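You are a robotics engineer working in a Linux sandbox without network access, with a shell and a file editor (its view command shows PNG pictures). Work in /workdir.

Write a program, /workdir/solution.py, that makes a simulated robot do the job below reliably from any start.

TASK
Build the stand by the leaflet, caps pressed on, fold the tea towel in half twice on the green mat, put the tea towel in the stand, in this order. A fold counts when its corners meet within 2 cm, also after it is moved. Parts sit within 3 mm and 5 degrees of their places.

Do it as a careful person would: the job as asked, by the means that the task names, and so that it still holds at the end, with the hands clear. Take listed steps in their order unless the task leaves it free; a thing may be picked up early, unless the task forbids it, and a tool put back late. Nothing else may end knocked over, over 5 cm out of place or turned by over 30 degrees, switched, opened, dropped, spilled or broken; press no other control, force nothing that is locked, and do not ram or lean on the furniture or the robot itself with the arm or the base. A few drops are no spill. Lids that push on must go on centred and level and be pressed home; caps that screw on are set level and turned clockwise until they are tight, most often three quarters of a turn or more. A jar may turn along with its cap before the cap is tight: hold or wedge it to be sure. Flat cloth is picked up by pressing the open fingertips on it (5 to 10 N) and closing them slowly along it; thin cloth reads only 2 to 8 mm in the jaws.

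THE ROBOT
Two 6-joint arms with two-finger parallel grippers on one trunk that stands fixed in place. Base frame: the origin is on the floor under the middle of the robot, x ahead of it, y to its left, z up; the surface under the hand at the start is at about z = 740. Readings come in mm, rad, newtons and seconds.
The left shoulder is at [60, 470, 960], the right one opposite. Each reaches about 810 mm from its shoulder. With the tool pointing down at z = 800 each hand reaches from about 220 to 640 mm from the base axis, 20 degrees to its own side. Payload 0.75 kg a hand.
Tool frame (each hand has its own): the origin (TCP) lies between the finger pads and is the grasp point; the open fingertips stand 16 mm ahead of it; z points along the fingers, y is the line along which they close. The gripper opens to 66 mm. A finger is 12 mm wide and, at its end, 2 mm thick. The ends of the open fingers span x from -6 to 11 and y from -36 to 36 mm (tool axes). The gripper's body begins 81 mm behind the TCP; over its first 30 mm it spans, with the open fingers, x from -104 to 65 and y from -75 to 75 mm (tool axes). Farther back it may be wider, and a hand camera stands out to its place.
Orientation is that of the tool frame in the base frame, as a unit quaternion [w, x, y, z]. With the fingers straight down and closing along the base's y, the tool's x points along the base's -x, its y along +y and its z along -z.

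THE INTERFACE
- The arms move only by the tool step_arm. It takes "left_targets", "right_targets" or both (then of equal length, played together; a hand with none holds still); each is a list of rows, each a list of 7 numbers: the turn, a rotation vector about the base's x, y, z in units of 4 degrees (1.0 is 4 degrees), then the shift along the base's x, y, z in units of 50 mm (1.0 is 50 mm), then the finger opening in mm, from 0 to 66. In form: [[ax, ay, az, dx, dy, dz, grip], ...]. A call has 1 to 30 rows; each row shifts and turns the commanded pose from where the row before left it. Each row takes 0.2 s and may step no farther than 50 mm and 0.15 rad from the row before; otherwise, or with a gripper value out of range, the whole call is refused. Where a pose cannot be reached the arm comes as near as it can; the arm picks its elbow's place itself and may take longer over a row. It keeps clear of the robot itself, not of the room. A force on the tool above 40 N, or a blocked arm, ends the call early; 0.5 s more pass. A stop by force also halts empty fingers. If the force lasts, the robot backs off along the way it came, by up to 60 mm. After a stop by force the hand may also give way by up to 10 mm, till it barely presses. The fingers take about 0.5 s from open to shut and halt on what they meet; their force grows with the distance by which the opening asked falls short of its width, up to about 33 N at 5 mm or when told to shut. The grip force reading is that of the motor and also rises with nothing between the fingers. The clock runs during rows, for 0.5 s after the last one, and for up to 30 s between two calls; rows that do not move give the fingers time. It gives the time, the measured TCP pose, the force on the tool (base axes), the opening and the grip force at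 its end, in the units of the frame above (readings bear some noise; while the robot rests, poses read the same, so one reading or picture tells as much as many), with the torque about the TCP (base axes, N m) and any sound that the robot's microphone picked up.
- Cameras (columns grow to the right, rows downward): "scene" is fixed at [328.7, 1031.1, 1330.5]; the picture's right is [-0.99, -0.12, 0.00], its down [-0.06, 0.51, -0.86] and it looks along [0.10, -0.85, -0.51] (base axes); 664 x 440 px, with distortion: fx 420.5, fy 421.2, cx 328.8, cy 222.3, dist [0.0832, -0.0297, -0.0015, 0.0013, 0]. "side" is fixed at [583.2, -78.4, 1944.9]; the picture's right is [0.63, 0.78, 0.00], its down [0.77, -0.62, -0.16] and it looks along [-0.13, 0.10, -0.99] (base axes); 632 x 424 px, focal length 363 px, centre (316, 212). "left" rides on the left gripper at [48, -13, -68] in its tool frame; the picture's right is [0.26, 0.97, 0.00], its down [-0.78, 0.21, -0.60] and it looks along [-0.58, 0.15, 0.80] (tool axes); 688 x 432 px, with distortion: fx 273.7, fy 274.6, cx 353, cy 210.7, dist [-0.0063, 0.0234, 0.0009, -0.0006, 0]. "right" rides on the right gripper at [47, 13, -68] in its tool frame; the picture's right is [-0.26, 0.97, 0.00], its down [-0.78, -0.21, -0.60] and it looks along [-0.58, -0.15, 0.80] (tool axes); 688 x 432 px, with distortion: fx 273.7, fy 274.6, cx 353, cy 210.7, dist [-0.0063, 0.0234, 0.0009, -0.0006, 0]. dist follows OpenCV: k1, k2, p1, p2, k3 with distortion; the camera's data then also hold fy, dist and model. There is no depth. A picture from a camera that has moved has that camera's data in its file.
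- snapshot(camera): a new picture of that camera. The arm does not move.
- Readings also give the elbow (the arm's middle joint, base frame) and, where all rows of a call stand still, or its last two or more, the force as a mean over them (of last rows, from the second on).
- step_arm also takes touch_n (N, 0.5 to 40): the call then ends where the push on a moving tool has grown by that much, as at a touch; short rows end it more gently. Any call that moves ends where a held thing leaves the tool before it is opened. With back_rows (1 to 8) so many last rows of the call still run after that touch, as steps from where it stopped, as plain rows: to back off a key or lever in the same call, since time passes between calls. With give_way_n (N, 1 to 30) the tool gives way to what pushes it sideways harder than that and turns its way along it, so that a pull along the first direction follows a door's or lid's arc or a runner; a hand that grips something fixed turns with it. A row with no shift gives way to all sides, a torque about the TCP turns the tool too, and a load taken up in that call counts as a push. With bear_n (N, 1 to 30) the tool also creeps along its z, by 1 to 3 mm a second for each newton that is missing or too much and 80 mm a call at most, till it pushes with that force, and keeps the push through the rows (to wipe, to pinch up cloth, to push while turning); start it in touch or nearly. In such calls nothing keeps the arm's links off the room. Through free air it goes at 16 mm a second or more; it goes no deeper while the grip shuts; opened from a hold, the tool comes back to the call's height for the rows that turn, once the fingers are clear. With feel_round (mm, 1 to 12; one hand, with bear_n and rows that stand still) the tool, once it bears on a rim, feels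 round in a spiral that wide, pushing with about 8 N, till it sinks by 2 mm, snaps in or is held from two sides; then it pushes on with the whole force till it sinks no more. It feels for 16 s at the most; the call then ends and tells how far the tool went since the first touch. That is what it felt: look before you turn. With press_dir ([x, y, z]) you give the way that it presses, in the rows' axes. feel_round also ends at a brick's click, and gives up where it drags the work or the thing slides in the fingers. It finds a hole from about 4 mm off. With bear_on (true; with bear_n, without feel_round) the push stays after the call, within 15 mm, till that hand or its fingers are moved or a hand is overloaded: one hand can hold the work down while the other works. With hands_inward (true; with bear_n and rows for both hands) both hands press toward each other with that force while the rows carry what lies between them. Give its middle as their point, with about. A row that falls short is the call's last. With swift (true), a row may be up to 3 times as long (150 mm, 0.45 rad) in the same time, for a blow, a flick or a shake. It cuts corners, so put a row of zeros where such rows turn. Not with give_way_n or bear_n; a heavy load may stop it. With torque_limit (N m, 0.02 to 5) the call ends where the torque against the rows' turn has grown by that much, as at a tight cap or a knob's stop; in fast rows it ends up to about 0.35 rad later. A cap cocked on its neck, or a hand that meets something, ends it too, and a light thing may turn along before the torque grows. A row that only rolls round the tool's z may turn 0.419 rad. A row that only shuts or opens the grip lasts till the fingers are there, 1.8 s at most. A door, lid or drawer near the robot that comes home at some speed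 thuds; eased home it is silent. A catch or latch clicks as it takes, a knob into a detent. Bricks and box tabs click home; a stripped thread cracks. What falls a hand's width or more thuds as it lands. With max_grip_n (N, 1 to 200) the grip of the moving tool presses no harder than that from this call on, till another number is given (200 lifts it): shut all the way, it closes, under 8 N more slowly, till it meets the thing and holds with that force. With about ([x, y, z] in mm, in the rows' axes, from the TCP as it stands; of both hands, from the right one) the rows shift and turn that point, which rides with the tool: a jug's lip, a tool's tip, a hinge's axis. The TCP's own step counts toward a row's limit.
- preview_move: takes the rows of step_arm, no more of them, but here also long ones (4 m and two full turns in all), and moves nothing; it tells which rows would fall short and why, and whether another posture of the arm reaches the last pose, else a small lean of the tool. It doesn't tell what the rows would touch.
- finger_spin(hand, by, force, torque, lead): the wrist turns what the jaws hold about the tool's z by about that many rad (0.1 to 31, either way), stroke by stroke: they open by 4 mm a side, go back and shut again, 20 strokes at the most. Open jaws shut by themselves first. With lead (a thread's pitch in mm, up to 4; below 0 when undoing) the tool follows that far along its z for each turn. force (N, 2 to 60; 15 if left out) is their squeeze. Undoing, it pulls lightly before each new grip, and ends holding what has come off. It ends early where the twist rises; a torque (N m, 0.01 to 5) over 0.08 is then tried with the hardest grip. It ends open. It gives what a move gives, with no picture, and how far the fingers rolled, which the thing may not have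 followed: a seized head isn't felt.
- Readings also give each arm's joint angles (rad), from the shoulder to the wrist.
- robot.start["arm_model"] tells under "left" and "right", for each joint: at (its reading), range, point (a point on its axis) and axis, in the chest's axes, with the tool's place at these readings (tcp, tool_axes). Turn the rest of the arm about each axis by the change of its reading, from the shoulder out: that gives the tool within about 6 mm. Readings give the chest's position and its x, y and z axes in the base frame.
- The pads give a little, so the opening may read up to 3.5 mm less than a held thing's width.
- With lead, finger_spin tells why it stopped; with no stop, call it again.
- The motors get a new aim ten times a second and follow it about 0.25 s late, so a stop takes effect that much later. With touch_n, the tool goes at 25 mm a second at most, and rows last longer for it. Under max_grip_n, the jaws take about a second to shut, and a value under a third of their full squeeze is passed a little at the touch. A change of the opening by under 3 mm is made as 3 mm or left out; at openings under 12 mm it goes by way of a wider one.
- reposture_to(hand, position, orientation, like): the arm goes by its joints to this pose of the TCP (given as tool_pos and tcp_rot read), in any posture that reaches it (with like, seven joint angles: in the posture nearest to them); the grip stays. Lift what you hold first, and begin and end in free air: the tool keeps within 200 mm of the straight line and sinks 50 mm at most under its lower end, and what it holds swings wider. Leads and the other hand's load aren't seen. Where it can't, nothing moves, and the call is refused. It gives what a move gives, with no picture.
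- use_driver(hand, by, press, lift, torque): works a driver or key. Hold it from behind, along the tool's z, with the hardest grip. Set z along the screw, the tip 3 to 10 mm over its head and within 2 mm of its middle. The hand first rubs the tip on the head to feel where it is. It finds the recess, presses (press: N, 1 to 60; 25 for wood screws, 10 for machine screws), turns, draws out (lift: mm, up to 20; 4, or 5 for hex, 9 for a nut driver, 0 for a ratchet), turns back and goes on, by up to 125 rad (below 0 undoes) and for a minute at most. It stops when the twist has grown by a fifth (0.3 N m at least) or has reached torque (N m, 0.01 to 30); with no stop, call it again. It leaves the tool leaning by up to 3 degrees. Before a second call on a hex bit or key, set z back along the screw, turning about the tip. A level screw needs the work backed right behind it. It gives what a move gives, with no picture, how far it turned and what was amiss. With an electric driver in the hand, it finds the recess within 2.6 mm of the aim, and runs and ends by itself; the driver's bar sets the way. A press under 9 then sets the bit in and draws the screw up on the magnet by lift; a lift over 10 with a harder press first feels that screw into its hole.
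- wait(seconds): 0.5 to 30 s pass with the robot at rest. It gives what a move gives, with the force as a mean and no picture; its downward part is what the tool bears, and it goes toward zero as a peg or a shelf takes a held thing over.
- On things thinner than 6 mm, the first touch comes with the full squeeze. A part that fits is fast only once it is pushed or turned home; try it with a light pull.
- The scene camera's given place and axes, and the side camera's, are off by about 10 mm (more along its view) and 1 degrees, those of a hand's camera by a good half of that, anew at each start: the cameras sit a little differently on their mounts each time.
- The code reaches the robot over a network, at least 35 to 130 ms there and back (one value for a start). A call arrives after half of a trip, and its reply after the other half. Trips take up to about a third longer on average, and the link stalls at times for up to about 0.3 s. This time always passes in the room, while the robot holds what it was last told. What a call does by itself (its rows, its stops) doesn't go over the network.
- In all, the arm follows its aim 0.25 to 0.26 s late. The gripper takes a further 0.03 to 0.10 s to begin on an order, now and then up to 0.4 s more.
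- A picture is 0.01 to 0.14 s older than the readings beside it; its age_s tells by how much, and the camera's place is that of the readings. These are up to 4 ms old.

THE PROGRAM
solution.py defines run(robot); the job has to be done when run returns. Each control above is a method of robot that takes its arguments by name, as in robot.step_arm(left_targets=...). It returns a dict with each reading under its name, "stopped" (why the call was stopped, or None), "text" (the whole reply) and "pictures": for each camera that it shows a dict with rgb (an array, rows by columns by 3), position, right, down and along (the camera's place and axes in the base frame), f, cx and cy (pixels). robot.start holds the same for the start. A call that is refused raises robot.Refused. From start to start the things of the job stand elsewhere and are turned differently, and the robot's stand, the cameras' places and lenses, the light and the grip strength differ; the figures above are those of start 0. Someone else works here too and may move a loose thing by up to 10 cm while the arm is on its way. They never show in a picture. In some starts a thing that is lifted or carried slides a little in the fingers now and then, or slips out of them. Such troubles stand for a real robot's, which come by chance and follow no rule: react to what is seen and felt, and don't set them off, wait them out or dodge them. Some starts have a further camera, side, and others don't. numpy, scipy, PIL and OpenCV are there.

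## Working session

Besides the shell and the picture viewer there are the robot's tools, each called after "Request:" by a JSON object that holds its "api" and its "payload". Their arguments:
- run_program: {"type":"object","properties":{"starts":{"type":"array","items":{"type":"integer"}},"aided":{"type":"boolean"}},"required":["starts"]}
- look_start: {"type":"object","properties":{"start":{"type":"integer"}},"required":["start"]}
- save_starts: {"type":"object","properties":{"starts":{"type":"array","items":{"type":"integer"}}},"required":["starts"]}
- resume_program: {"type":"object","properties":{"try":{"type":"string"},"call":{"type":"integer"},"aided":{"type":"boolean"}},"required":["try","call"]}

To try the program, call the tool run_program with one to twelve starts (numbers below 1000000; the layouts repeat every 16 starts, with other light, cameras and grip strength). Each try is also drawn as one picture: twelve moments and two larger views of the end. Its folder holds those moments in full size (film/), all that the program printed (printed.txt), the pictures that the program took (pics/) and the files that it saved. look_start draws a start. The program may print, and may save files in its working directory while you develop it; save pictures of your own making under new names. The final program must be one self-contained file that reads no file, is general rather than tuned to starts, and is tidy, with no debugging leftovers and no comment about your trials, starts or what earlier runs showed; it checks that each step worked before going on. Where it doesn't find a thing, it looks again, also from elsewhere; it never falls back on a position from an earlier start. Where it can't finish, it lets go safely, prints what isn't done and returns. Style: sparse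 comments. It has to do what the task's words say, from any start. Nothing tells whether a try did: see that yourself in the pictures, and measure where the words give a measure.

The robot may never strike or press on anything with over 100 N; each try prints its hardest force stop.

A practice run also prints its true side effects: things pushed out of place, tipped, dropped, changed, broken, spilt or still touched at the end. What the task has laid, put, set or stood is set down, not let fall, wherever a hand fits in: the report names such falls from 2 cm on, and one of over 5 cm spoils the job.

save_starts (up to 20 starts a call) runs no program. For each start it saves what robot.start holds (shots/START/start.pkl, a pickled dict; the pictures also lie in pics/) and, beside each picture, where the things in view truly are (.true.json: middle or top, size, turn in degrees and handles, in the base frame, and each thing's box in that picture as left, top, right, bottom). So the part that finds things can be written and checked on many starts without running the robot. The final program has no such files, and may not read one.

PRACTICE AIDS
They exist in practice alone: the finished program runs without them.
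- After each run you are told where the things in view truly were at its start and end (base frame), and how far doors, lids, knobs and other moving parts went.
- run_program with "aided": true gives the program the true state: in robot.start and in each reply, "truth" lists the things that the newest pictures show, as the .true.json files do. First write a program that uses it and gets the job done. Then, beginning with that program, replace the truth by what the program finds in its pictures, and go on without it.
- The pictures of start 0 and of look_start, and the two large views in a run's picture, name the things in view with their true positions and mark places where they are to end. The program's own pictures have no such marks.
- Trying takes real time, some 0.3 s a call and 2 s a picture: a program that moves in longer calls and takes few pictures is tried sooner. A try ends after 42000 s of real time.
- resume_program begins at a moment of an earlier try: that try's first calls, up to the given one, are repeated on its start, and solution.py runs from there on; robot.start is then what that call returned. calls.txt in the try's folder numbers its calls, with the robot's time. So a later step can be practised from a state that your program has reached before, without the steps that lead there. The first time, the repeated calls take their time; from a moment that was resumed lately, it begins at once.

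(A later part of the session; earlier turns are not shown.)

```bash
cd /workdir && awk '/TROUBLE 715/{f=1} f{print} /TROUBLE 822/{exit}' runs/165_start371/log.txt | cut -c1-330 | grep -av PEEK | head -30; cat src/f_hand.py
```

```text
TROUBLE 715 a move was stopped: stopped in row 5 (right hand): the held thing left the tool; the commanded pose is now the measured one | add fetch_and_mount mount check_stand look travel move move_together
   shot 724 right measure_stand t 1252.6 [ 279.57 -247.36  945.6 ]
   shot 726 right measure_stand t 1256.5 [ 490.   -410.86  943.76]
STAND [ 398.87 -316.27  752.24] -3.77 0.7107365 moved [-0.02  0.3  -0.14] [-0.01  0.03 -0.02]
BUILT 8 0.01 0.34 call 726 False
   shot 728 right survey t 1260.1 [ 523.44 -152.91 1032.18]
   shot 730 right survey t 1262.2 [ 415.16 -110.73 1049.09]
   shot 732 right survey t 1264.5 [ 244.06 -111.97 1046.15]
   shot 734 right survey t 1268.2 [ 564.   -380.61 1042.12]
   shot 736 right survey t 1270.2 [ 415.55 -377.17 1045.23]
   shot 739 right survey t 1273.3 [ 245.66 -377.65 1044.57]
   shot 741 right locate_board t 1278.1 [ 367.   -512.94  941.91]
   shot 743 right locate_board t 1280.0 [ 373.47 -441.16  950.13]
   shot 745 right locate_board t 1281.9 [ 380.81 -372.72  926.93]
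   board [34477. 27854. 34452.]
BOARD [ 390.29 -468.23  747.07] -3.59 [ 0.01 -0.99 -0.1 ] 0.9131287 [{'name': 'price board', 'centre': [394.0, -470.0, 747.0], 'size': [220.0, 18.0, 53.0], 'yaw': 176.0, 'tilt': 97, 'foot_top_z': [735.0, 759.0]}]
   shot 747 right locate_board t 1288.4 [ 386.49 -521.66  912.27]
   shot 749 right locate_board t 1290.3 [ 391.57 -449.24  919.53]
   shot 751 right locate_board t 1292.2 [ 396.35 -380.72  896.26]
   board [41485. 33277. 41603.]
BOARD [ 390.06 -468.45  746.95] -3.54 [ 0.01 -0.99 -0.11] 0.93027884 [{'name': 'price board', 'centre': [394.0, -470.0, 747.0], 'size': [220.0, 18.0, 53.0], 'yaw': 176.0, 'tilt': 97, 'foot_top_z': [735.0, 759.0]}]
   STOP stopped in row 6 (right hand): the force on the tool passed its limit at 42 N (the readings are from after the stop); the commanded pose is now the measured one []
TROUBLE 756 a move was stopped: stopped in row 6 (right hand): the force on the tool passed its limit at 42 N (the readings are from after the stop); the commanded pose is now the measured one | add fetch_and_mount stand_board_up shove move_together
   shot 761 right measure_stand t 1311.9 [ 281.95 -247.12  945.83]
   shot 763 right measure_stand t 1315.8 [ 489.56 -411.07  944.8 ]
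STAND [ 398.7  -316.49  752.14] -3.75 0.77231365 moved [-0.16 -0.23 -0.1 ] [-0.01  0.02  0.02]
BUILT 8 0.01 0.37 call 763 False
   shot 765 right survey t 1319.5 [ 524.25 -152.51 1032.31]
   shot 767 right survey t 1321.5 [ 413.62 -112.57 1045.97]
   shot 769 right survey t 1323.8 [ 244.26 -112.35 1046.17]


# ---------------------------------------------------------------- looking, taking and setting down

CAMERA_TURN = rad(14.5)
CLEAR = TABLE + 145


def leaned(arm, pose, pivot=None, margin=0.1):
    """The pose, leaned away from the shoulder about pivot just enough to be in reach."""
    pivot = pose[:3, 3] if pivot is None else pivot
    axis = toward(arm.natural_heading(pivot) - np.pi / 2)
    for angle in rad(np.arange(0, 60, 2.0)):
        option = frame(pivot, spin(axis * angle)) @ shifted(pose, -pivot)
        if arm.margin(option) > margin or arm.ik(option)[4] < JOINT_LOW[4] + margin:
            return option
    return pose


def view_pose(arm, target, heading, distance, slant=9.0, tilt=0.0):
    """The camera faces heading and sees target slant degrees below its picture's top, tilt degrees off the vertical."""
    pose = tool_pose(target, heading - arm.side * CAMERA_TURN)
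    sight = rz(heading) @ ry(np.pi - rad(slant)) @ UP
    pose = shifted(pose, -distance * sight - pose[:3, :3] @ arm.mount[:3, 3])
    pose = frame(target, spin(toward(heading - np.pi / 2) * rad(tilt - slant))) @ shifted(pose, -target)
    return leaned(arm, pose, target, 0.15)


def tip_pose(point, heading, pitch=0.0):
    """The tool with the lowest corner of its fingertips at point."""
    pose = tool_pose(point, heading, pitch)
    return shifted(pose, -pose[:3, :3] @ [8 * np.tanh(pitch * 8), 0, TIP])


def least_pitch(arm, point, heading, margin=0.12, most=40):
    for pitch in rad(np.arange(0, most + 1, 2.5)):
        if arm.margin(tip_pose(point, heading, pitch)) > margin:
            break
    return pitch


def handy(arm, point, heading):
    """heading or its opposite, whichever suits the wrist; it is biased toward the middle of the table."""
    best = arm.natural_heading(point) - 0.25 * arm.side
    return best + wrap(heading - best, np.pi)


class Hands(Rig):
    """Moves that serve every kind of part."""

    def travel(self, arm, *poses, height=CLEAR, opening=None):
        """Goes to the first pose over the given height, and on through the others."""
        start, end = arm.goal, poses[0]
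        over = [leaned(arm, raised(pose, height - pose[2, 3]), margin=0.0) for pose in (start, end) if pose[2, 3] < height - 1]
        if opening is not None and start[2, 3] < height - 1:
            self.move(arm, over.pop(0))
        arm.grip = arm.grip if opening is None else opening
        self.move(arm, *over, *poses)

    def rest(self, arm):
        self.travel(arm, tool_pose(arm.shoulder + [280, 0, 20], 0))

    def look(self, arm, target, heading, distance, slant=9.0, tilt=9.0):
        self.travel(arm, view_pose(arm, target, heading, distance, slant, tilt), opening=OPEN if arm.grip else None)
        return self.shoot(arm)

    def grasp(self, arm, pose, opening):
        """Comes down along the fingers and shuts them; returns the width held."""
        back = -pose[:3, 2]
        self.travel(arm, shifted(pose, 45 * back), shifted(pose, 22 * back), opening=opening)
        self.settle(arm, within=2.5, tries=2)
        self.lower(arm, pose)
        arm.taken = pose
        return self.jaws(arm, 0)

    def lower(self, arm, pose):
        """Comes down to pose, the last of the way by the readings."""
        self.move(arm, raised(pose, 5), speed=50)
        for _ in range(2):
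            left = arm.pose[2, 3] - pose[2, 3]
            if left > 1.2:
                self.sink(arm, [raised(arm.goal, -min(left - 0.3, 7))], arm.aim - arm.reading_for(arm.goal), 4.0)

    def let_go(self, arm, by=14.0):
        width = min(arm.opening + by, OPEN)
        if self.jaws(arm, width) < width - 4:
            self.jaws(arm, width, 3)
        arm.taken = None
        self.move(arm, leaned(arm, shifted(arm.goal, -30 * arm.goal[:3, 2]), margin=0.0), speed=100)

    def shove(self, arm, point, by):
        """Presses the open fingertips on a flat thing and slides it."""
        pose = leaned(arm, tip_pose(point, handy(arm, point, bearing(by))), point)
        self.travel(arm, raised(pose, 60), raised(pose, 20), opening=OPEN)
        self.move(arm, pose, speed=30)
        self.move_together({arm: [pose] * 3}, speed=0, push={arm: -6 * UP})
        self.move_together({arm: [shifted(pose, by)]}, speed=40, push={arm: -6 * UP})
        self.move(arm, raised(arm.pose, 60), speed=80)

    def free_hands(self):
        """Puts back what the hands hold and takes them out of the way."""
        for arm in sorted(self.arms, key=lambda arm: arm.taken is not None):
            if arm.taken is not None and self.jaws(arm, 0) > 4:
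                self.travel(arm, raised(arm.taken, 20))
                self.lower(arm, arm.taken)
            elif arm.grip < 1 < arm.opening:
                self.lay_down(arm)
            if arm.grip < 1:
                self.let_go(arm)
            self.rest(arm)

    def lay_down(self, arm):
        """Lowers held cloth until the fingertips are at the table or touch something, and opens wide."""
        with contextlib.suppress(Trouble):
            self.follow({arm: [leaned(arm, raised(arm.goal, TABLE + TIP + 10 - arm.goal[2, 3]))]}, 40, touch_n=12)
        self.let_go(arm, OPEN)

    def sink(self, arm, poses, bias, step):
        """Goes through poses in short rows, with the offset of the aim that home_in has found."""
        rows = []
        for a, b in zip([arm.goal] + poses, poses):
            count = int(norm((b - a)[:3, 3]) / step) + 1
            rows += [arm.reading_for(blend(a, b, (k + 1) / count)) + bias for k in range(count)]
        arm.goal = poses[-1]
        return self.send({arm: rows + rows[-1:]})

    def press(self, arm, forces, floor):
        """Pushes straight down with each force in turn, until the tool is down to floor or something snaps in."""
        bias, snaps = arm.aim - arm.reading_for(arm.goal), self.snaps
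        for force in forces:
            arm.goal = frame(at_height(arm.goal[:3, 3], arm.pose[2, 3]), arm.goal[:3, :3])
            if arm.goal[2, 3] < floor or self.snaps > snaps:
                break
            q = arm.reading_for(arm.goal)
            aim = q + bias + GIVE * arm.torques(q, -force * UP)
            stopped = self.send({arm: [(arm.aim + aim) / 2, aim, aim]})
            say('   press', force, (arm.pose - arm.goal)[:3, 3], deg(turn_of(arm.pose @ inverse(arm.goal))), arm.force)  #dev
            if stopped:
                break
```

```bash
cd /workdir && cat dev/t159.py; ls runs/165_start369 | head; ls runs/165_start369/pics | wc -l; grep -a -n "held_cap" -A22 src/e_find.py | head -60; sed -n '/^def find_stand/,/^def /p' src/e_find.py
```

```text
# pictures of a final-build run between two robot times: t159.py RUN_startS t0 t1 [scale]
import sys,glob,re,cv2,numpy as np
from lib import grid
d='/workdir/runs/'+sys.argv[1]; t0,t1=map(float,sys.argv[2:4]); sc=float(sys.argv[4]) if len(sys.argv)>4 else 0.45
snaps=[(int(l.split()[0]),float(l.split()[1])) for l in open(d+'/calls.txt') if 'snapshot' in l]
P=[p for p in sorted(glob.glob(d+'/pics/*.png'),key=lambda p:int(p.split('/')[-1].split('_')[0])) if not p.split('/')[-1].startswith('000')]
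print(len(snaps),len(P))
sel=[(s,p) for s,p in zip(snaps,P) if t0<=s[1]<=t1]
grid([cv2.imread(p)[...,::-1] for s,p in sel],cols=int(1560/688/sc),scale=sc,labels=['%d %.0fs %s'%(*s,p.split('_')[-1][0]) for s,p in sel]); print(len(sel))
calls.txt
film
film.png
log.pkl
log.txt
pics
printed.txt
solution.py
state_112.pkl
state_153.pkl
668
371:def held_cap(shot, held):
372-    """The pose of the cap in the hand, where it may have slid from held, and how well it fits."""
373-    cap = shot.tool @ held
374-    blobs, ray = [red_near(shot, cap[:3, 3], 18)], unit((shot.camera - cap)[:3, 3])
375-    options = [match(CAP, shifted(cap, nearer * ray), [shot], blobs, [1, 1, 0, 0]) for nearer in np.arange(-9, 13, 1.5)]
376-    return max(options, key=lambda option: option[1] - 0.003 * abs((option[0] - cap)[2, 3]))
377-
378-
379-def find_mat(shots):
380-    chart = Chart((200, -520), (780, 460), 4.0)
381-    colours = chart.colours(shots, TABLE)
382-    return raised(best_rectangle(chart, 1.0 * (colours == GREEN) - (colours == WOOD), *MAT, 20, 2.0)[0], CLOTH)
383-
384-
385-def on_mat(chart, mat, inset):
386-    return (np.abs(apply(inverse(mat), np.stack([chart.x, chart.y, 0 * chart.x], -1))[..., :2]) < MAT - inset).all(-1)
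387-
388-
389-class ClothView:
390-    """Tells cloth from what it lies on in some pictures. Poses of cloth are level."""
391-
392-    level, region = CLOTH, ((150, -480), (780, 460))
393-
def find_stand(shots, mat, blocks, low, high):
    """The rough pose of the stand with these blocks on it, and whether its red dowels are where that puts them."""
    chart, level, shape = Chart(low, high, 3.0), min(SLAT_HEIGHT * (len(blocks) // 2), SLATS_TOP), stand_shape(blocks)
    colours = chart.colours(shots, BASE + level / 2)
    merits = 1.0 * np.isin(colours, (PALE, TEAL)) - np.isin(colours, (WOOD, GREEN, RED))
    merits = np.where(on_mat(chart, mat, 25), -1, merits)
    pose = raised(best_rectangle(chart, merits, 143, 91 if level else 113, 20, 2.0)[0], BASE)
    guesses = [search(shape, pose @ frame([x, y, 0]), shots, np.array([10, 14, 0, 0, 0, 3]), 20000)
               for x, y in ((0, 0), (-18, 0), (18, 0), (0, -18), (0, 18))[:5 if blocks else 1]]
    pose, _ = max((fit(shape, guess, shots, np.array([3, 3, 2, 0.2, 0.2, 1])) for guess in guesses), key=lambda option: option[1])
    shafts = [[-DOWEL_X, y, z] for y in (-DOWEL_Y, DOWEL_Y) for z in np.arange(level + 3, RED_TOP, 3)]
    pose = max((pose, pose @ HALF_TURN), key=lambda option: share_of(RED, apply(option, shafts), shots))
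    return pose, share_of(RED, apply(pose, shafts), shots)


def solid_red(red, scale):
```

```bash
cd /workdir && cat dev/lib.py | head -80; ls dev/t16*.py; cat runs/163_start362/log.txt | head -20 | cut -c1-200
```

```text
import sys,glob,types,pickle,numpy as np,cv2
sol=types.ModuleType('sol'); sys.modules['sol']=sol
exec(compile(''.join(open(f).read() for f in sorted(glob.glob('/workdir/src/*.py'))),'/workdir/dev/_all.py','exec'),sol.__dict__)
open('/workdir/dev/_all.py','w').write(''.join(open(f).read() for f in sorted(glob.glob('/workdir/src/*.py'))))
from sol import *
np.set_printoptions(precision=2,suppress=True,linewidth=200)
def start(s): return pickle.load(open(f'/workdir/shots/{s%16}/start.pkl','rb'))
def rundir(r): return glob.glob(f'/workdir/runs/{r}')[0] if '/' not in r else r
def records(r,kind=None):
    out=[]
    with open(rundir(r)+'/log.pkl','rb') as f:
        while True:
            try: e=pickle.load(f)
            except Exception: break
            if kind is None or e[0]==kind:
                un=lambda x: x if x.ndim==3 else cv2.imdecode(x,1)[...,::-1].copy()
                if e[0]=='shot': e[4]['rgb']=un(e[4]['rgb'])
                if e[0]=='peek': e=e[:3]+(un(e[3]),)
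                out.append(e)
    return out
_S0=None
_T={}
def tints(r):
    if r not in _T:
        S=shots(r,'cal',False); _T[r]={}
        for h in ('left','right'):
            Q=[s for s in S if s.arm.name==h]
            if Q:
                for s in Q: s.arm=Q[0].arm
                balance(Q[0].arm,Q,np.array([430,0,741.])); _T[r][h]=Q[0].arm.tint
    return _T[r]
PAL=np.array([[0,0,0],[70,70,70],[255,0,0],[0,200,220],[0,130,0],[220,160,60],[255,255,255]],np.uint8)
def shots(r,tag=None,tint=True):
    global _S0
    _S0=_S0 or start(0); out=[]
    E=records(r,'shot'); last={e[3]:e[5] for e in E}
    for _,n,t,h,pic,err,mount,op,truth in E:
        if not err.any(): err=last[h]
        if tag is not None and not t.startswith(tag): continue
        a=Arm(h,_S0); a.errors=err; a.mount=mount; a.opening=op
        a.tint=[e for e in E if e[3]==h][-1][4]['tint'] if 'tint' in pic else tints(r).get(h,a.tint) if tint else a.tint
        s=Shot(pic,a); s.tag=t; s.n=n; s.truth=truth; out.append(s)
    return out
def grid(ims,fn='/workdir/view/a.png',cols=2,scale=1,labels=None):
    ims=[np.ascontiguousarray(i if i.ndim==3 else np.dstack([i]*3)) for i in ims]
    if scale!=1: ims=[cv2.resize(i,None,fx=scale,fy=scale,interpolation=cv2.INTER_AREA if scale<1 else cv2.INTER_CUBIC) for i in ims]
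    H=max(i.shape[0] for i in ims);W=max(i.shape[1] for i in ims)
    out=np.zeros((H*((len(ims)+cols-1)//cols),W*min(cols,len(ims)),3),np.uint8)
    for k,i in enumerate(ims):
        y,x=k//cols*H,k%cols*W; out[y:y+i.shape[0],x:x+i.shape[1]]=i
        if labels: cv2.putText(out,str(labels[k]),(x+3,y+14),0,0.5,(255,255,0),1)
    cv2.imwrite(fn,out[:,:,::-1])
def dots(im,uv,c=(0,255,0),r=1):
    for u in np.reshape(uv,(-1,2)):
        if np.abs(u).max()<3000: cv2.circle(im,(int(round(u[0]*16)),int(round(u[1]*16))),int(r*16),c,-1,cv2.LINE_AA,4)
def truth_things(s):
    import json
    seen={}
    for f in glob.glob(f'/workdir/shots/{s%16}/pics/*.true.json'):
        for t in json.load(open(f))['things']: seen[(t['name'],tuple(t.get('centre',t.get('top'))))]=t
    return list(seen.values())
def overlay(s,things):
    im=s.rgb.copy()
    for t in things:
        if 'centre' not in t or 'yaw' not in t: continue
        T=frame(t['centre'],rz(rad(t['yaw'])))
        if 'slat' in t['name'] and 'board' not in t['name']:
            L=t['size'][0]/2; dots(im,s.project(apply(T,[[a*L,b*9,5.5] for a in(-1,1) for b in (-1,1)]+[[L-10,0,5.5],[10-L,0,5.5]])),(255,0,255))
        if t['name']=='stand':
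            dots(im,s.project(apply(T,[[a*113,b*143,-27.5] for a in(-1,1) for b in (-1,1)]+[[a*100,b*130,z] for a in(-1,1) for b in (-1,1) for z in (-27.5,39.5)])),(0,0,255))
        if t['name']=='dowel cap': dots(im,s.project(apply(T,[[0,0,9.5]])),(0,255,0))
    return im
def peeks(r,cam='scene',box=None): 
    E=[e for e in records(r,'peek') if e[2]==cam]
    return [e[3] if box is None else e[3][box[1]:box[3],box[0]:box[2]] for e in E],[e[1] for e in E]
def draw_fit(im,shape,pose,s):
    c,m,p=edge_profiles(shape,pose,s,4)
    if not len(c): return im
    o,w=edge_offsets(c,0.8); good=(np.abs(o)<1)&(w>0.4); k=im.shape[1]/s.rgb.shape[1]
    uv=(s.project(apply(pose,p))+0.5)*k-0.5
dev/t16.py
dev/t160.py
dev/t161.py
dev/t162.py
dev/t163.py
dev/t164.py
clock: 1364.6
left_tool_pos: [336.4, 469.8, 976.8]
left_tcp_rot: [-0.004, 0.003, 1.0, -0.006]
left_contact_force: [-3.3, 0.0, -1.4]
left_moment: [-0.03, 0.01, 0.0]
left_grip_width: 46.6
left_grasp_force: 0.2
left_joint angles: [-0.007, -0.223, 0.0, 2.096, 0.012, 1.278, -0.019]
left_elbow: [52.0, 469.9, 1265.8]
right_tool_pos: [301.9, -320.1, 828.9]
right_tcp_rot: [-0.003, -0.443, 0.896, -0.039]
right_contact_force: [0.8, 1.2, 0.6]
right_moment: [-0.06, 0.09, 0.0]
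right_grip_width: 20.2
right_grasp_force: 21.6
right_joint angles: [0.607, 0.099, 0.0, 2.318, -0.11, 0.745, -0.23]
right_elbow: [133.1, -419.1, 1253.1]
right joints allow a turn about the tool's z of: [3.142, -2.793]
chest position: [-0.1, 0.0, 959.9]
chest axes: [[1.0, 0.0, 0.0], [0.0, 1.0, 0.0], [0.0, 0.0, 1.0]]
```

```bash
cd /workdir/dev && sed -n 80,140p lib.py; cat t164.py; cat > t165.py <<'E'
from lib import *
r='165_start369'
E=[e for e in raw_records(r) if e[0]=='shot' and e[1] in (718,720,722,724,726) or e[0]=='shot' and 625<e[1]<655]
S=[shot_of(e) for e in E]
grid([s.rgb for s in S],cols=3,scale=0.7,labels=[(e[1],e[2]) for e in E])
E
python3 t165.py
```

```text
    uv=(s.project(apply(pose,p))+0.5)*k-0.5
    dots(im,uv[good],(0,255,0),0.8); dots(im,uv[~good],(255,0,255),0.8); return im
def xyy(p): return np.r_[p[:3,3],deg(bearing(p[:3,0]))]
def ortho(s,c,half,cell=0.33,z=741.,gain=True):
    """top view: x up, y left"""
    hx,hy=(half,half) if np.isscalar(half) else half
    x,y=np.meshgrid(np.arange(c[0]+hx,c[0]-hx,-cell),np.arange(c[1]+hy,c[1]-hy,-cell),indexing='ij')
    return lookup(s.rgb,s.project(np.stack([x,y,0*x+z],-1)),cv2.INTER_CUBIC)
def towel_of(s):
    for t in s.truth or []:
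        if t['name']=='tea towel': return np.array(t['own_corners'])
def raw_records(r):
    with open(rundir(r)+'/log.pkl','rb') as f:
        while True:
            try: yield pickle.load(f)
            except Exception: return
def shot_of(e):
    global _S0
    _S0=_S0 or start(0)
    _,n,t,h,pic,err,mount,op,truth=e
    pic=dict(pic); pic['rgb']=pic['rgb'] if pic['rgb'].ndim==3 else cv2.imdecode(pic['rgb'],1)[...,::-1].copy()
    a=Arm(h,_S0); a.errors=err; a.mount=mount; a.opening=op; a.tint=pic['tint']
    s=Shot(pic,a); s.tag=t; s.n=n; s.truth=truth; return s
import sys
sys.argv=['','162_start363']; exec(open('t161.py').read())
import os
def stripe(s,corner):
    along,out=np.arange(-95.0,30),[]
    for inset in (14,24,34):
        spots=apply(corner,np.stack(np.broadcast_arrays(np.arange(-3.0,4)[:,None]-inset,along,3.0),-1))
        red=s.colour_at(spots)==RED
        band=np.flatnonzero(np.convolve(red.mean(0),np.ones(8),'valid')>6.8)
        if len(band): out.append(red[:,max(band[0]-10,0):max(band[0]-2,0)].sum()/7)
    return out
for c in (805,820,832,843,857):
    s=shot(P[snaps.index(c)]); t=s.on_plane([[368,100]],CLOTH)[0]; print(c,t,stripe(s,frame(t,rz(heading_of(s.tool)+CAMERA_TURN))))
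R=[]
for r in (156,157,158,159,160):
  for d in sorted(glob.glob(f'/workdir/runs/{r}_*')):
    if not os.path.exists(d+'/log.pkl'): continue
    L=open(d+'/log.txt',errors='ignore').read().split('\n'); O={}
    for i,l in enumerate(L):
        if l.startswith('OPEN '): O[int(L[i-1].split()[1])]=(np.array(l.split('[')[1].split(']')[0].split(),float),float(l.split(']')[1].split()[0]))
    for e in raw_records(d):
        if e[0]=='shot' and e[1] in O:
            xy,a=O[e[1]]; R.append((max(stripe(shot_of(e),frame([*xy,CLOTH if e[3]=='left' else BASE+1],rz(rad(a)))),default=-1),d[-12:],e[1],e[3]))
R.sort(); print(len(R),np.percentile([r[0] for r in R],[5,50,95])); print([(round(r[0],1),)+r[1:] for r in R[:12]])
```

View /workdir/view/a.png

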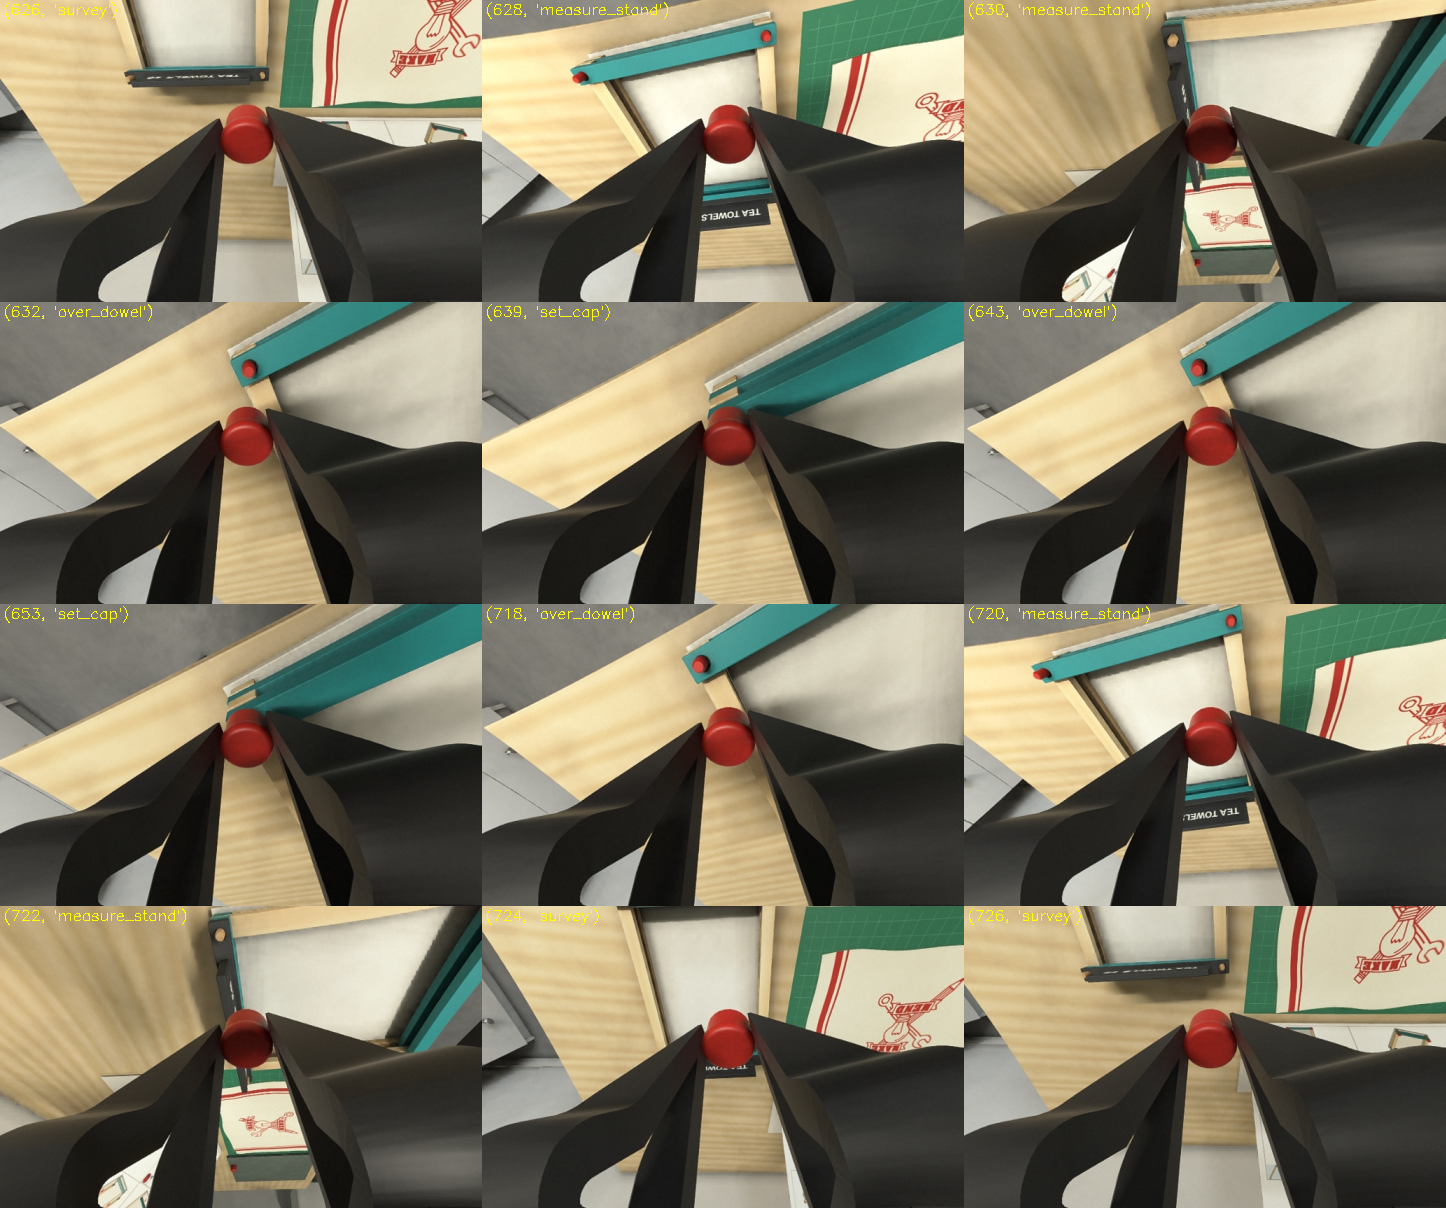

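```bash
cd /workdir/dev && sed -n 750,758p ../runs/165_start371/calls.txt | cut -c1-260; cat > t166.py <<'E'
from lib import *
r='165_start371'
E=[e for e in raw_records(r) if e[0]=='shot' and e[1] in (747,749,751)]
P=[e for e in records(r,'peek') if 750<e[1]<790]
print([(e[1],e[2]) for e in P])
grid([shot_of(e).rgb for e in E]+[e[3] for e in P[:3]],cols=2,scale=1)
E
python3 t166.py; sed -n '/^class Rig/,$p' ../src/b_arm.py; sed -n '/^class Rig/,$p' ../src/c_shot.py
```

```text
750 1292.2 s step_arm
751 1292.2 s snapshot
752 1298.9 s step_arm
753 1300.5 s step_arm
754 1301.7 s step_arm
755 1303.5 s step_arm
756 1304.2 s reposture_to
757 1304.3 s snapshot
758 1305.1 s step_arm
class Rig:
    """Moves the arms to true poses and takes pictures."""

    def __init__(self, robot):
        self.robot = robot
        self.left, self.right = Arm('left', robot.start), Arm('right', robot.start)
        self.arms = (self.left, self.right)
        self.snaps = 0
        self.clock = 0.0  #dev
        self.calls = 0  #dev
        self.truth = robot.start.get('truth')  #dev

    def note(self, reply):
        for arm in self.arms:
            arm.update(reply)
        self.snaps += bool(re.search(r'heard:.*snap', reply['text']))
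        self.clock = reply['clock']  #dev
        self.calls += 1  #dev
        self.reply = reply  #dev
        for line in reply['text'].split('\n'):  #dev
            if 'sound' in line.lower() or 'heard' in line.lower(): say('   SOUND', self.calls, line)  #dev
        return reply

    def aim_at(self, arm, q):
        """Gives the arm an absolute aim: steps let its aim drift, and after a stop it is not known."""
        aim = arm.fk(q)
        x, y, z, w = Rotation.from_matrix(aim[:3, :3]).as_quat()
        with contextlib.suppress(self.robot.Refused):
            self.note(self.robot.reposture_to(hand=arm.name, position=aim[:3, 3].tolist(), orientation=[w, x, y, z]))
            arm.aim, arm.steps = q, 0

    def resync(self, arm, pose):
        q = arm.reading_for(pose)
        arm.goal, arm.slack = pose, np.clip((q - arm.read) / rad(0.3), -1, 1)
        self.aim_at(arm, q - arm.lag(q, arm.slack))

    def send(self, aims, grips=None, **options):
        """Plays joint aims, {arm: [q, ...]}, ramping to any new grips; returns why it was stopped, if it was."""
        count, first = len(next(iter(aims.values()))), 0
        widths = {arm: np.linspace(arm.grip, (grips or {}).get(arm, arm.grip), count + 1)[1:] for arm in aims}
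        while first < count:
            rows, part = {}, slice(first, first + 30)
            for arm, path in aims.items():
                poses = [arm.fk(q) for q in [arm.aim] + path[part]]
                rows[arm.name + '_targets'] = [
                    [*(deg(turn_of(b @ inverse(a))) / 4).tolist(), *((b - a)[:3, 3] / 50).tolist(), float(width)]
                    for a, b, width in zip(poses, poses[1:], widths[arm][part])]
                arm.aim, arm.grip, arm.steps = path[part][-1], widths[arm][part][-1], arm.steps + 1
            reply = self.note(self.robot.step_arm(**rows, **options))
            keep('step', self.calls, [(a.name, a.aim.copy(), a.read.copy(), a.force, np.array(reply[a.name + '_moment']), reply.get(a.name + '_mean force'), a.slack.copy()) for a in aims])  #dev
            stopped = reply['stopped'] or ('out of reach' if 'out of reach' in reply['text'] else None)
            if stopped: say('   STOP', stopped, [l for l in reply['text'].split('\n') if 'reach' in l])  #dev
            slip = re.search(r'row (\d+).*left the tool', stopped or '')
            for arm in aims if stopped else ():
                arm.aim, arm.steps = arm.read, np.inf
            if slip and grips:
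                # Cloth that shifts between moving jaws counts as lost.
                first += int(slip[1])
                for arm in aims:
                    arm.grip = widths[arm][first - 1]
                    self.aim_at(arm, aims[arm][first - 1])
            elif stopped:
                for arm in aims:
                    self.resync(arm, arm.pose)
                return stopped
            else:
                first += 30
        return None

    @staticmethod
    def eased(paths, speed):
        """The places on the paths, counted in poses, of rows that ease in and out."""
        spans = np.max([[max(norm((b - a)[:3, 3]), 270 * norm(turn_of(b @ inverse(a))), 1e-3)
                         for a, b in zip(path, path[1:])] for path in paths], axis=0)
        marks, steps = np.r_[0, np.cumsum(spans)], []
        while sum(steps) < marks[-1]:
            steps.insert(0, min(0.2 * speed, 6.0 * 2 ** min(len(steps), 4)))
        if len(steps) > 3:
            steps = [steps[0] / 2] + steps
        return np.interp(np.cumsum(steps) / sum(steps) * marks[-1], marks, np.arange(len(marks)))

    def follow(self, paths, speed=180.0, pressing=False, push=None, **options):
        """Moves along {arm: [pose, ...]} together, at no speed a row to each pose. push is {arm: the force to exert}."""
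        paths = {arm: [arm.goal] + path for arm, path in paths.items()}
        count = len(next(iter(paths.values())))
        places = self.eased(paths.values(), speed) if speed else range(1, count)
        aims, slacks = {}, {}
        for arm, path in paths.items():
            aims[arm] = []
            last, slack = arm.reading_for(path[0]), arm.slack
            for place in places:
                k = min(int(place), count - 2)
                pose = blend(path[k], path[k + 1], place - k)
                q = arm.reading_for(pose)
                if arm.margin(pose) < min(-0.06, arm.margin(path[0]) - 0.01) or abs(q[5] - last[5]) > 1:
                    raise Trouble(f'the {arm.name} arm cannot reach {pose[:3, 3].round()}')
                torque = arm.torques(q, push[arm]) if push else np.zeros(6)
                slack = np.clip(slack + (q - last) / rad(0.1), -1, 1)
                slack[1:3] = np.where(np.abs(torque) > 0.3, np.sign(torque), slack)[1:3]
                if pressing:
                    slack[1] = max(slack[1], 0.3)
                last = q
                aims[arm].append(q + GIVE * torque - arm.lag(q, slack))
            slacks[arm] = slack
        aims = self.within_limits(aims)
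        for arm, path in paths.items():
            arm.goal, arm.slack = path[-1], slacks[arm]
        return self.send(aims, **options)

    @staticmethod
    def within_limits(aims):
        """Splits the rows that would step too far."""
        out = {arm: [] for arm in aims}
        for row in zip(*aims.values()):
            lasts = [out[arm][-1] if out[arm] else arm.aim for arm in aims]
            pairs = [(arm.fk(a), arm.fk(b)) for arm, a, b in zip(aims, lasts, row)]
            parts = int(max(max(norm((b - a)[:3, 3]) / 47, norm(turn_of(b @ inverse(a))) / 0.143) for a, b in pairs)) + 1
            for arm, a, b in zip(aims, lasts, row):
                out[arm] += [a + (b - a) * (k + 1) / parts for k in range(parts)]
        return out

    def move(self, arm, *poses, speed=180.0):
        """A free move; a wide turn of the wrist goes the way that its joint allows."""
        if arm.steps > 10 and arm.goal[2, 3] > TABLE + 120:
            self.aim_at(arm, arm.aim)
        path = [arm.goal]
        for pose in poses:
            start, roll = path[-1], (arm.ik(path[-1])[5], arm.ik(pose)[5])
            if abs(roll[1] - roll[0]) > 1.5:
                for share in (0.25, 0.5, 0.75):
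                    fingers = unit(start[:3, 2] + share * (pose[:3, 2] - start[:3, 2]))
                    axes = spin(np.cross(start[:3, 2], fingers)) @ start[:3, :3]
                    q = arm.ik(frame(blend(start, pose, share)[:3, 3], axes))
                    path.append(arm.fk(np.r_[q[:5], roll[0] + share * (roll[1] - roll[0])]))
            path.append(pose)
        self.move_together({arm: path[1:]}, speed)

    def move_together(self, paths, speed=180.0, **options):
        stopped = self.follow(paths, speed, **options)
        if stopped:
            raise Trouble(f'a move was stopped: {stopped}')

    def settle(self, *arms, within=1.0, tries=5):
        """Works off what friction left of the way to the goal."""
        for _ in range(tries):
            aims = {}
            for arm in arms:
                miss = arm.goal @ inverse(arm.pose)
                if max(norm((arm.goal - arm.pose)[:3, 3]), 130 * norm(turn_of(miss))) < within:
                    continue
                q = arm.reading_for(arm.goal)
                due = np.abs(q - arm.read) > within * rad([0.055, 0.055, 0.08, 0.15, 0.15, 0.2])
                way = np.sign(q - arm.read)
                onward = due & (way * arm.slack > 0.99)
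                arm.slack = np.where(due, way, arm.slack)
                aim = np.where(onward, arm.aim + q - arm.read, np.where(due, q - arm.lag(q, 0.85 * arm.slack), arm.aim))
                aims[arm] = [(arm.aim + aim) / 2, aim]
            if not aims or self.send(aims):
                break
            say('      settle', *[np.r_[(a.goal - a.pose)[:3, 3], deg(turn_of(a.goal @ inverse(a.pose)))] for a in aims])  #dev

    def home_in(self, arm, pose, within):
        """Comes down onto pose again and again, each time with only the joints that are still off."""
        want = arm.reading_for(pose)
        out, radius = toward(want[0]), norm((pose[:3, 3] - arm.shoulder)[:2])
        away = rad([0.6, -1.2, -1.3, 0.8, 2.5, 1.0])
        lag, back = arm.lag(want, -np.sign(away)), arm.lag(want, np.sign(away))
        moving, count, still = np.ones(6, bool), np.zeros(6), arm.aim
        for attempt in range(14):
            rows = [want + away - back] * 2 + [want + share * away - lag for share in (0.5, 0.15, 0)]
            if self.send({arm: [np.where(moving, row, still) for row in rows]}):
                raise Trouble('the hand was stopped above the stand')
            count += moving
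            lag += moving * (arm.read - arm.aim - lag) / np.minimum(count, 3)
            still = arm.aim.copy()
            still[SIDEWAYS] = (arm.read - (lag + back) / 2)[SIDEWAYS]
            miss, turn = apply(pose, TIP * UP) - apply(arm.pose, TIP * UP), turn_of(pose @ inverse(arm.pose))[2]
            allowed = within * (1 + 0.08 * attempt)
            swing = miss @ np.cross(UP, out)
            moving[0] = abs(swing) > allowed
            moving[[1, 2, 4]] = abs(miss @ out) > 1.3 * allowed or abs(miss[2]) > 2
            want[0] = arm.read[0] + moving[0] * swing / radius
            twist = turn - (want[0] - arm.read[0])
            moving[3], moving[5] = False, 130 * abs(twist) > allowed
            want[5] = arm.read[5] - twist
            say('      home', np.array([miss @ out, swing, miss[2], deg(turn)]), moving.astype(int))  #dev
            if not moving.any():
                break
        arm.goal, arm.slack = arm.pose, -np.sign(away)
        arm.slack[SIDEWAYS] = 0
        return still - arm.read

    def jaws(self, arm, opening, rows=1, **options):
        arm.grip = opening
        self.send({arm: [arm.aim] * rows}, **options)
        return arm.opening

    def shoot(self, arm):
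        reply = self.robot.snapshot(camera=arm.name); picture = reply['pictures'][arm.name]; self.truth = reply.get('truth')  #dev
        tag = [f.name for f in traceback.extract_stack() if f.name not in ('shoot', 'look', '<listcomp>')][-1]  #dev
        tag = {'measure_layers': 'open', 'find_stowed': 'stowed', 'prepare': 'cal', 'measure': 'bar', 'take_closed_corner': 'closed'}.get(tag, tag)  #dev
        say('   shot', self.calls + 1, arm.name, tag, 't', self.clock, arm.pose[:3, 3])  #dev
        self.calls += 1  #dev
        keep('shot', self.calls, tag, arm.name, {**picture, 'rgb': packed(picture['rgb']), 'tint': arm.tint}, arm.errors.copy(), arm.mount, arm.opening, self.truth)  #dev
        return Shot(picture, arm)  #dev
        return Shot(self.robot.snapshot(camera=arm.name)['pictures'][arm.name], arm)Traceback (most recent call last):
  File "/workdir/dev/t166.py", line 4, in <module>
    P=[e for e in records(r,'peek') if 750<e[1]<790]
                                       ^^^^^^^^^^^^
TypeError: '<' not supported between instances of 'int' and 'str'
```

```bash
cd /workdir/dev && cat > t166.py <<'E'
from lib import *
r='165_start371'
R=list(raw_records(r))
E=[e for e in R if e[0]=='shot' and e[1] in (747,749,751,781,783,779)]
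for e in R:
    if e[0]=='step' and 751<e[1]<757:
        a=shot_of(E[0]).arm
        for n,aim,read,f,m,*_ in e[2]: print(e[1],a.fk(aim)[:3,3],a.fk(read)[:3,3],f,m)
grid([shot_of(e).rgb for e in E[:4]],cols=2,scale=1)
E
python3 t166.py
```

```text
752 [ 394.08 -477.1   784.61] [ 393.6 -478.3  782.9] [0.7 0.  1.5] [-0.04  0.07  0.06]
753 [ 393.89 -476.52  764.61] [ 395.9 -479.8  773.8] [-5.4 -2.5 28.7] [-0.23  1.17 -0.06]
754 [ 390.14 -476.48  760.99] [ 396.3 -479.7  773.8] [-3.9 -1.  34.3] [-0.17  1.32  0.02]
755 [ 387.57 -511.43  760.99] [ 396.1 -481.6  774.6] [-0.8  1.   5.9] [-0.01  0.2  -0.03]
```

View /workdir/view/a.png

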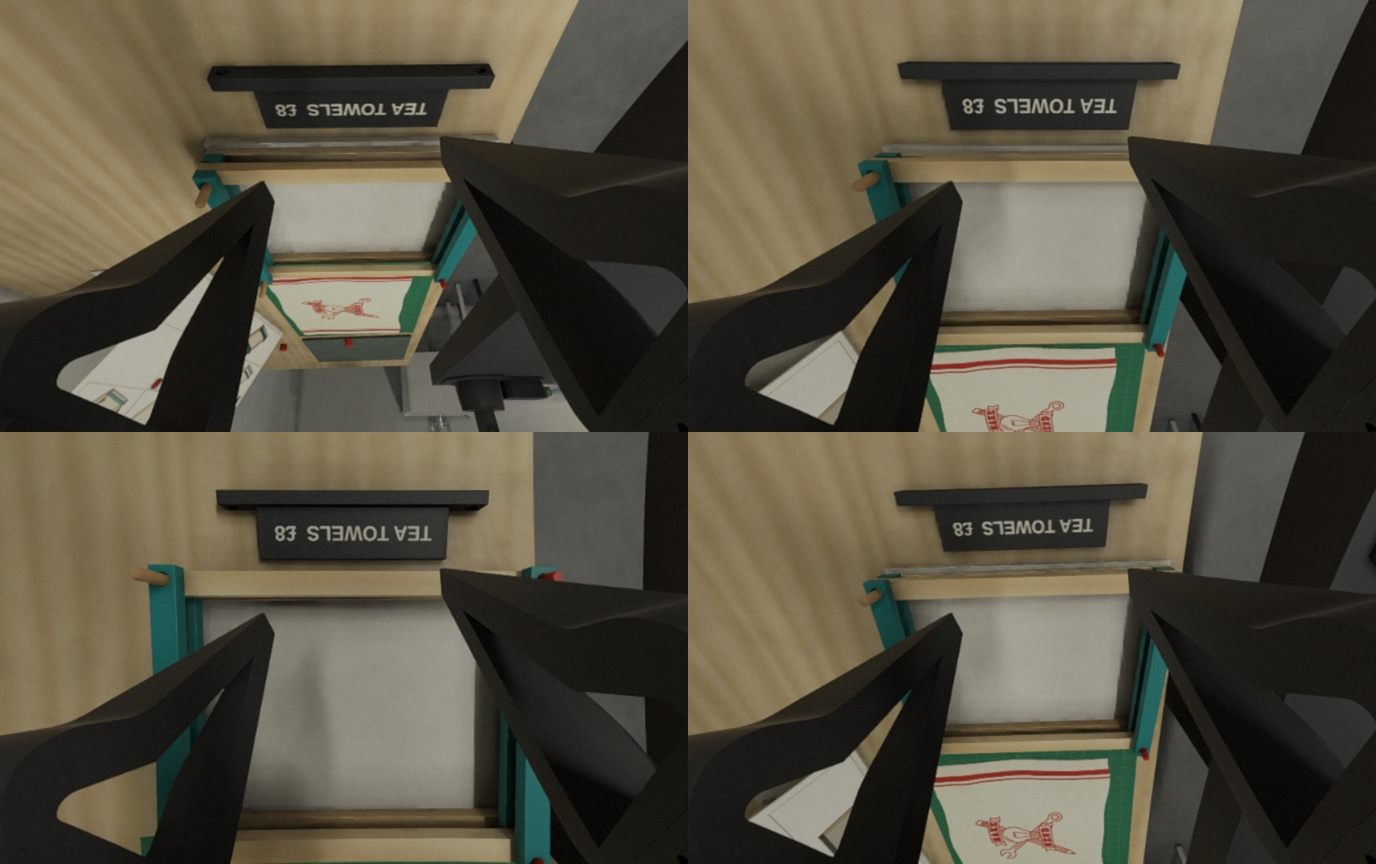

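```bash
cd /workdir && awk '/PEEK [0-9]+ laid1/{f=1} f{print}' runs/165_start375/log.txt | grep -aE "PEEK|OPEN|COMB|JOG|STROKE" | cut -c1-170; for s in 365 366 367 370 372 373 374 376 377; do echo $s $(grep -a "PEEK" runs/165_start$s/log.txt | grep -aE " (laid1|low|left|done|jogged|stowed|uncombed|final) " | python3 -c "
import sys,re,json
for l in sys.stdin:
    c=json.loads(re.search(r'\[\[.*?\]\]',l)[0]); print(l.split()[2][:4], max(p[2] for p in c)-min(p[2] for p in c), l.split()[-1], end=' | ')
"); done
```

```text
PEEK 934 laid1 [[412,121,741],[403,-278,741],[414,-271,743],[417,120,741]] gaps [5,-1,0] [11,7,2]
PEEK 941 end [[412,121,741],[403,-278,741],[414,-271,743],[417,120,741]] gaps [5,-1,0] [11,7,2]
PEEK 950 scooped [[413,120,741],[390,-252,744],[404,-253,748],[417,117,741]] gaps [4,-3,0] [14,-1,4]
PEEK 954 scooped [[413,120,741],[377,-259,741],[399,-258,770],[417,117,741]] gaps [4,-3,0] [22,1,29]
PEEK 959 end [[419,-7,741],[378,-223,834],[396,-234,869],[423,-10,742]] gaps [4,-3,1] [18,-11,35]
OPEN left [416.87  -5.99] 2.72 0.87 -3.0 ledge 1.0 short 2.5
PEEK 962 jog [[419,-7,741],[378,-223,834],[396,-234,869],[423,-10,742]] gaps [4,-3,1] [18,-11,35]
PEEK 969 low [[419,-6,741],[393,-95,746],[398,-73,795],[423,-8,742]] gaps [4,-2,1] [5,22,49] second [26,89,-5] [25,65,-53] worst 93
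PEEK 973 opened [[419,-6,741],[409,-91,753],[422,-73,776],[423,-8,742]] gaps [4,-2,1] [13,18,23] second [10,85,-12] [1,65,-34] worst 86
PEEK 975 left [[419,-6,741],[409,-91,753],[422,-73,776],[423,-8,742]] gaps [4,-2,1] [13,18,23] second [10,85,-12] [1,65,-34] worst 86
STROKE [ 0.39  2.34 -1.96] [-0.01 -1.69 -0.47]
PEEK 984 combed [[419,-6,741],[406,-29,762],[424,-12,745],[423,-7,742]] gaps [4,-1,1] [18,17,-17] second [13,23,-21] [-1,5,-3] worst 34
STROKE [-0.45  0.85 -0.21] [-0.01 -1.69 -0.47]
PEEK 989 combed [[419,-6,741],[410,-19,759],[426,-13,745],[423,-7,742]] gaps [4,-1,1] [16,6,-14] second [9,13,-18] [-3,6,-3] worst 25
STROKE [-1.1   0.48 -0.62] [-0.01 -1.69 -0.57]
PEEK 995 combed [[420,-5,741],[415,-21,759],[429,-13,745],[425,-7,742]] gaps [5,-2,1] [14,8,-14] second [5,16,-18] [-4,6,-3] worst 25
PEEK 998 done [[420,-5,741],[414,-22,759],[429,-13,745],[425,-7,742]] gaps [5,-2,1] [15,9,-14] second [6,17,-18] [-4,6,-3] worst 25
OPEN left [424.24  -5.86] 2.72 0.82 0.0 ledge 10.0 short 10.5
PEEK 1004 jog [[420,-5,741],[414,-22,759],[429,-13,745],[425,-7,742]] gaps [5,-2,1] [15,9,-14] second [6,17,-18] [-4,6,-3] worst 25
OPEN left [423.2   -5.57] 2.72 0.82 0.0 ledge 10.0 short 10.5
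PEEK 1008 jog [[420,-5,741],[414,-22,759],[429,-13,745],[425,-7,742]] gaps [5,-2,1] [15,9,-14] second [6,17,-18] [-4,6,-3] worst 25
JOG [-3.82 -2.54  0.73] 0.0 11.0
OPEN left [423.59  -0.06] 2.72 0.81 0.0 ledge 11.5 short 3.5
PEEK 1025 jog [[420,1,741],[413,-9,758],[429,-4,745],[424,0,742]] gaps [4,-1,1] [16,5,-13] second [7,10,-17] [-5,4,-3] worst 21
PEEK 1026 jogged [[420,1,741],[413,-9,758],[429,-4,745],[424,0,742]] gaps [4,-1,1] [16,5,-13] second [7,10,-17] [-5,4,-3] worst 21
PEEK 1044 steered [[318,-75,741],[325,-88,758],[328,-72,745],[321,-72,741]] gaps [3,3,0] [3,16,-13] second [-7,13,-17] [-7,0,-4] worst 24
PEEK 1056 stow [[318,-75,741],[325,-88,758],[328,-72,745],[321,-72,742]] gaps [3,3,1] [3,16,-13] second [-7,13,-17] [-7,0,-3] worst 23
PEEK 1067 stowed [[349,-429,753],[376,-433,770],[361,-426,757],[358,-434,755]] gaps [9,-5,2] [-15,7,-13] second [-27,4,-17] [-3,-8,-2] worst 32
PEEK 1073 tidy [[349,-429,753],[376,-433,770],[361,-426,757],[358,-434,755]] gaps [9,-5,2] [-15,7,-13] second [-27,4,-17] [-3,-8,-2] worst 32
PEEK 1085 tidy [[345,-433,753],[371,-435,770],[356,-430,757],[354,-437,755]] gaps [9,-4,2] [-15,5,-13] second [-26,2,-17] [-2,-7,-2] worst 31
OPEN right [ 341.34 -432.95] 110.0 0.8 -1.0 ledge 7.0 short 14.5
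PEEK 1089 jog [[345,-433,753],[371,-435,770],[356,-430,757],[354,-437,755]] gaps [9,-4,2] [-15,5,-13] second [-26,2,-17] [-2,-7,-2] worst 31
JOG [ 0.14  1.2  -0.19] -17.41 8.5
PEEK 1101 uncombed [[333,-439,753],[351,-441,772],[339,-435,756],[341,-441,755]] gaps [8,-2,2] [-12,6,-16] second [-18,2,-19] [2,-6,-1] worst 26
COMB [-2.97 -0.88 -2.33] [-0.4  0.5  4.4]
OPEN right [ 327.84 -438.43] 110.0 0.65 -2.0 ledge 6.5 short 7.5
PEEK 1112 jog [[331,-440,753],[349,-442,771],[337,-436,756],[340,-442,755]] gaps [9,-2,2] [-12,6,-15] second [-18,2,-18] [3,-6,-1] worst 26
PEEK 1119 tidy [[331,-440,753],[349,-442,771],[337,-436,756],[340,-442,755]] gaps [9,-2,2] [-12,6,-15] second [-18,2,-18] [3,-6,-1] worst 26
PEEK 1130 tidy [[344,-436,753],[364,-437,771],[351,-433,756],[353,-439,755]] gaps [9,-3,2] [-13,4,-15] second [-20,1,-18] [2,-6,-1] worst 27
OPEN right [ 341.33 -436.31] 112.0 0.68 -2.0 ledge 3.5 short 8.5
PEEK 1133 jog [[344,-436,753],[364,-437,771],[351,-433,756],[353,-439,755]] gaps [9,-3,2] [-13,4,-15] second [-20,1,-18] [2,-6,-1] worst 27
JOG [ 0.11  1.28 -0.41] -17.37 11.2
PEEK 1143 uncombed [[335,-440,753],[352,-441,770],[340,-436,756],[344,-442,755]] gaps [9,-2,2] [-12,5,-14] second [-17,1,-17] [4,-6,-1] worst 24
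COMB [-3.32 -1.55 -2.04] [-0.7  1.   2.3]
OPEN right [ 330.38 -437.67] 112.0 0.62 -1.0 ledge 5.5 short 5.5
PEEK 1155 jog [[333,-440,753],[350,-440,771],[338,-436,757],[341,-442,755]] gaps [8,-2,2] [-12,4,-14] second [-17,0,-18] [3,-6,-2] worst 25
PEEK 1156 rejogged [[333,-440,753],[350,-440,771],[338,-436,757],[341,-442,755]] gaps [8,-2,2] [-12,4,-14] second [-17,0,-18] [3,-6,-2] worst 25
PEEK 1158 final [[333,-440,753],[350,-440,771],[338,-436,757],[341,-442,755]] gaps [8,-2,2] [-12,4,-14] second [-17,0,-18] [3,-6,-2] worst 25
365 laid 1 [13,1,1] | low 29 90 | left 24 43 | done 10 29 | jogg 11 13 | stow 11 28 | unco 14 17 | fina 11 15 |
366 laid 2 [11,1,1] | low 12 84 | left 20 36 | done 9 26 | jogg 10 12 | stow 11 30 | unco 18 21 | fina 14 17 |
367 laid 2 [13,4,2] | low 21 84 | left 21 83 | done 11 28 | jogg 12 16 | stow 12 24 | unco 10 14 | fina 9 13 |
370 laid 1 [9,3,1] | low 18 84 | left 21 34 | done 10 21 | jogg 11 12 | stow 11 24 | unco 12 15 | fina 12 16 |
372 laid 2 [9,-4,1] | low 7 89 | left 29 63 | done 10 29 | jogg 13 15 | stow 14 30 | unco 12 18 | unco 15 20 | fina 13 19 |
373 laid 1 [15,7,1] | low 39 102 | left 30 82 | done 5 17 | jogg 5 17 | stow 5 21 | unco 5 10 | fina 5 12 |
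374 laid 2 [7,0,1] | low 17 85 | left 25 79 | done 8 19 | jogg 12 13 | stow 11 23 | unco 12 14 | fina 10 12 |
376 laid 2 [10,3,1] | low 8 85 | left 23 40 | done 10 27 | jogg 10 15 | stow 11 23 | unco 9 15 | unco 9 15 | fina 7 14 |
377 laid 2 [12,4,2] | low 30 91 | left 20 38 | done 10 27 | jogg 12 13 | stow 12 32 | unco 14 18 | fina 13 17 |
```

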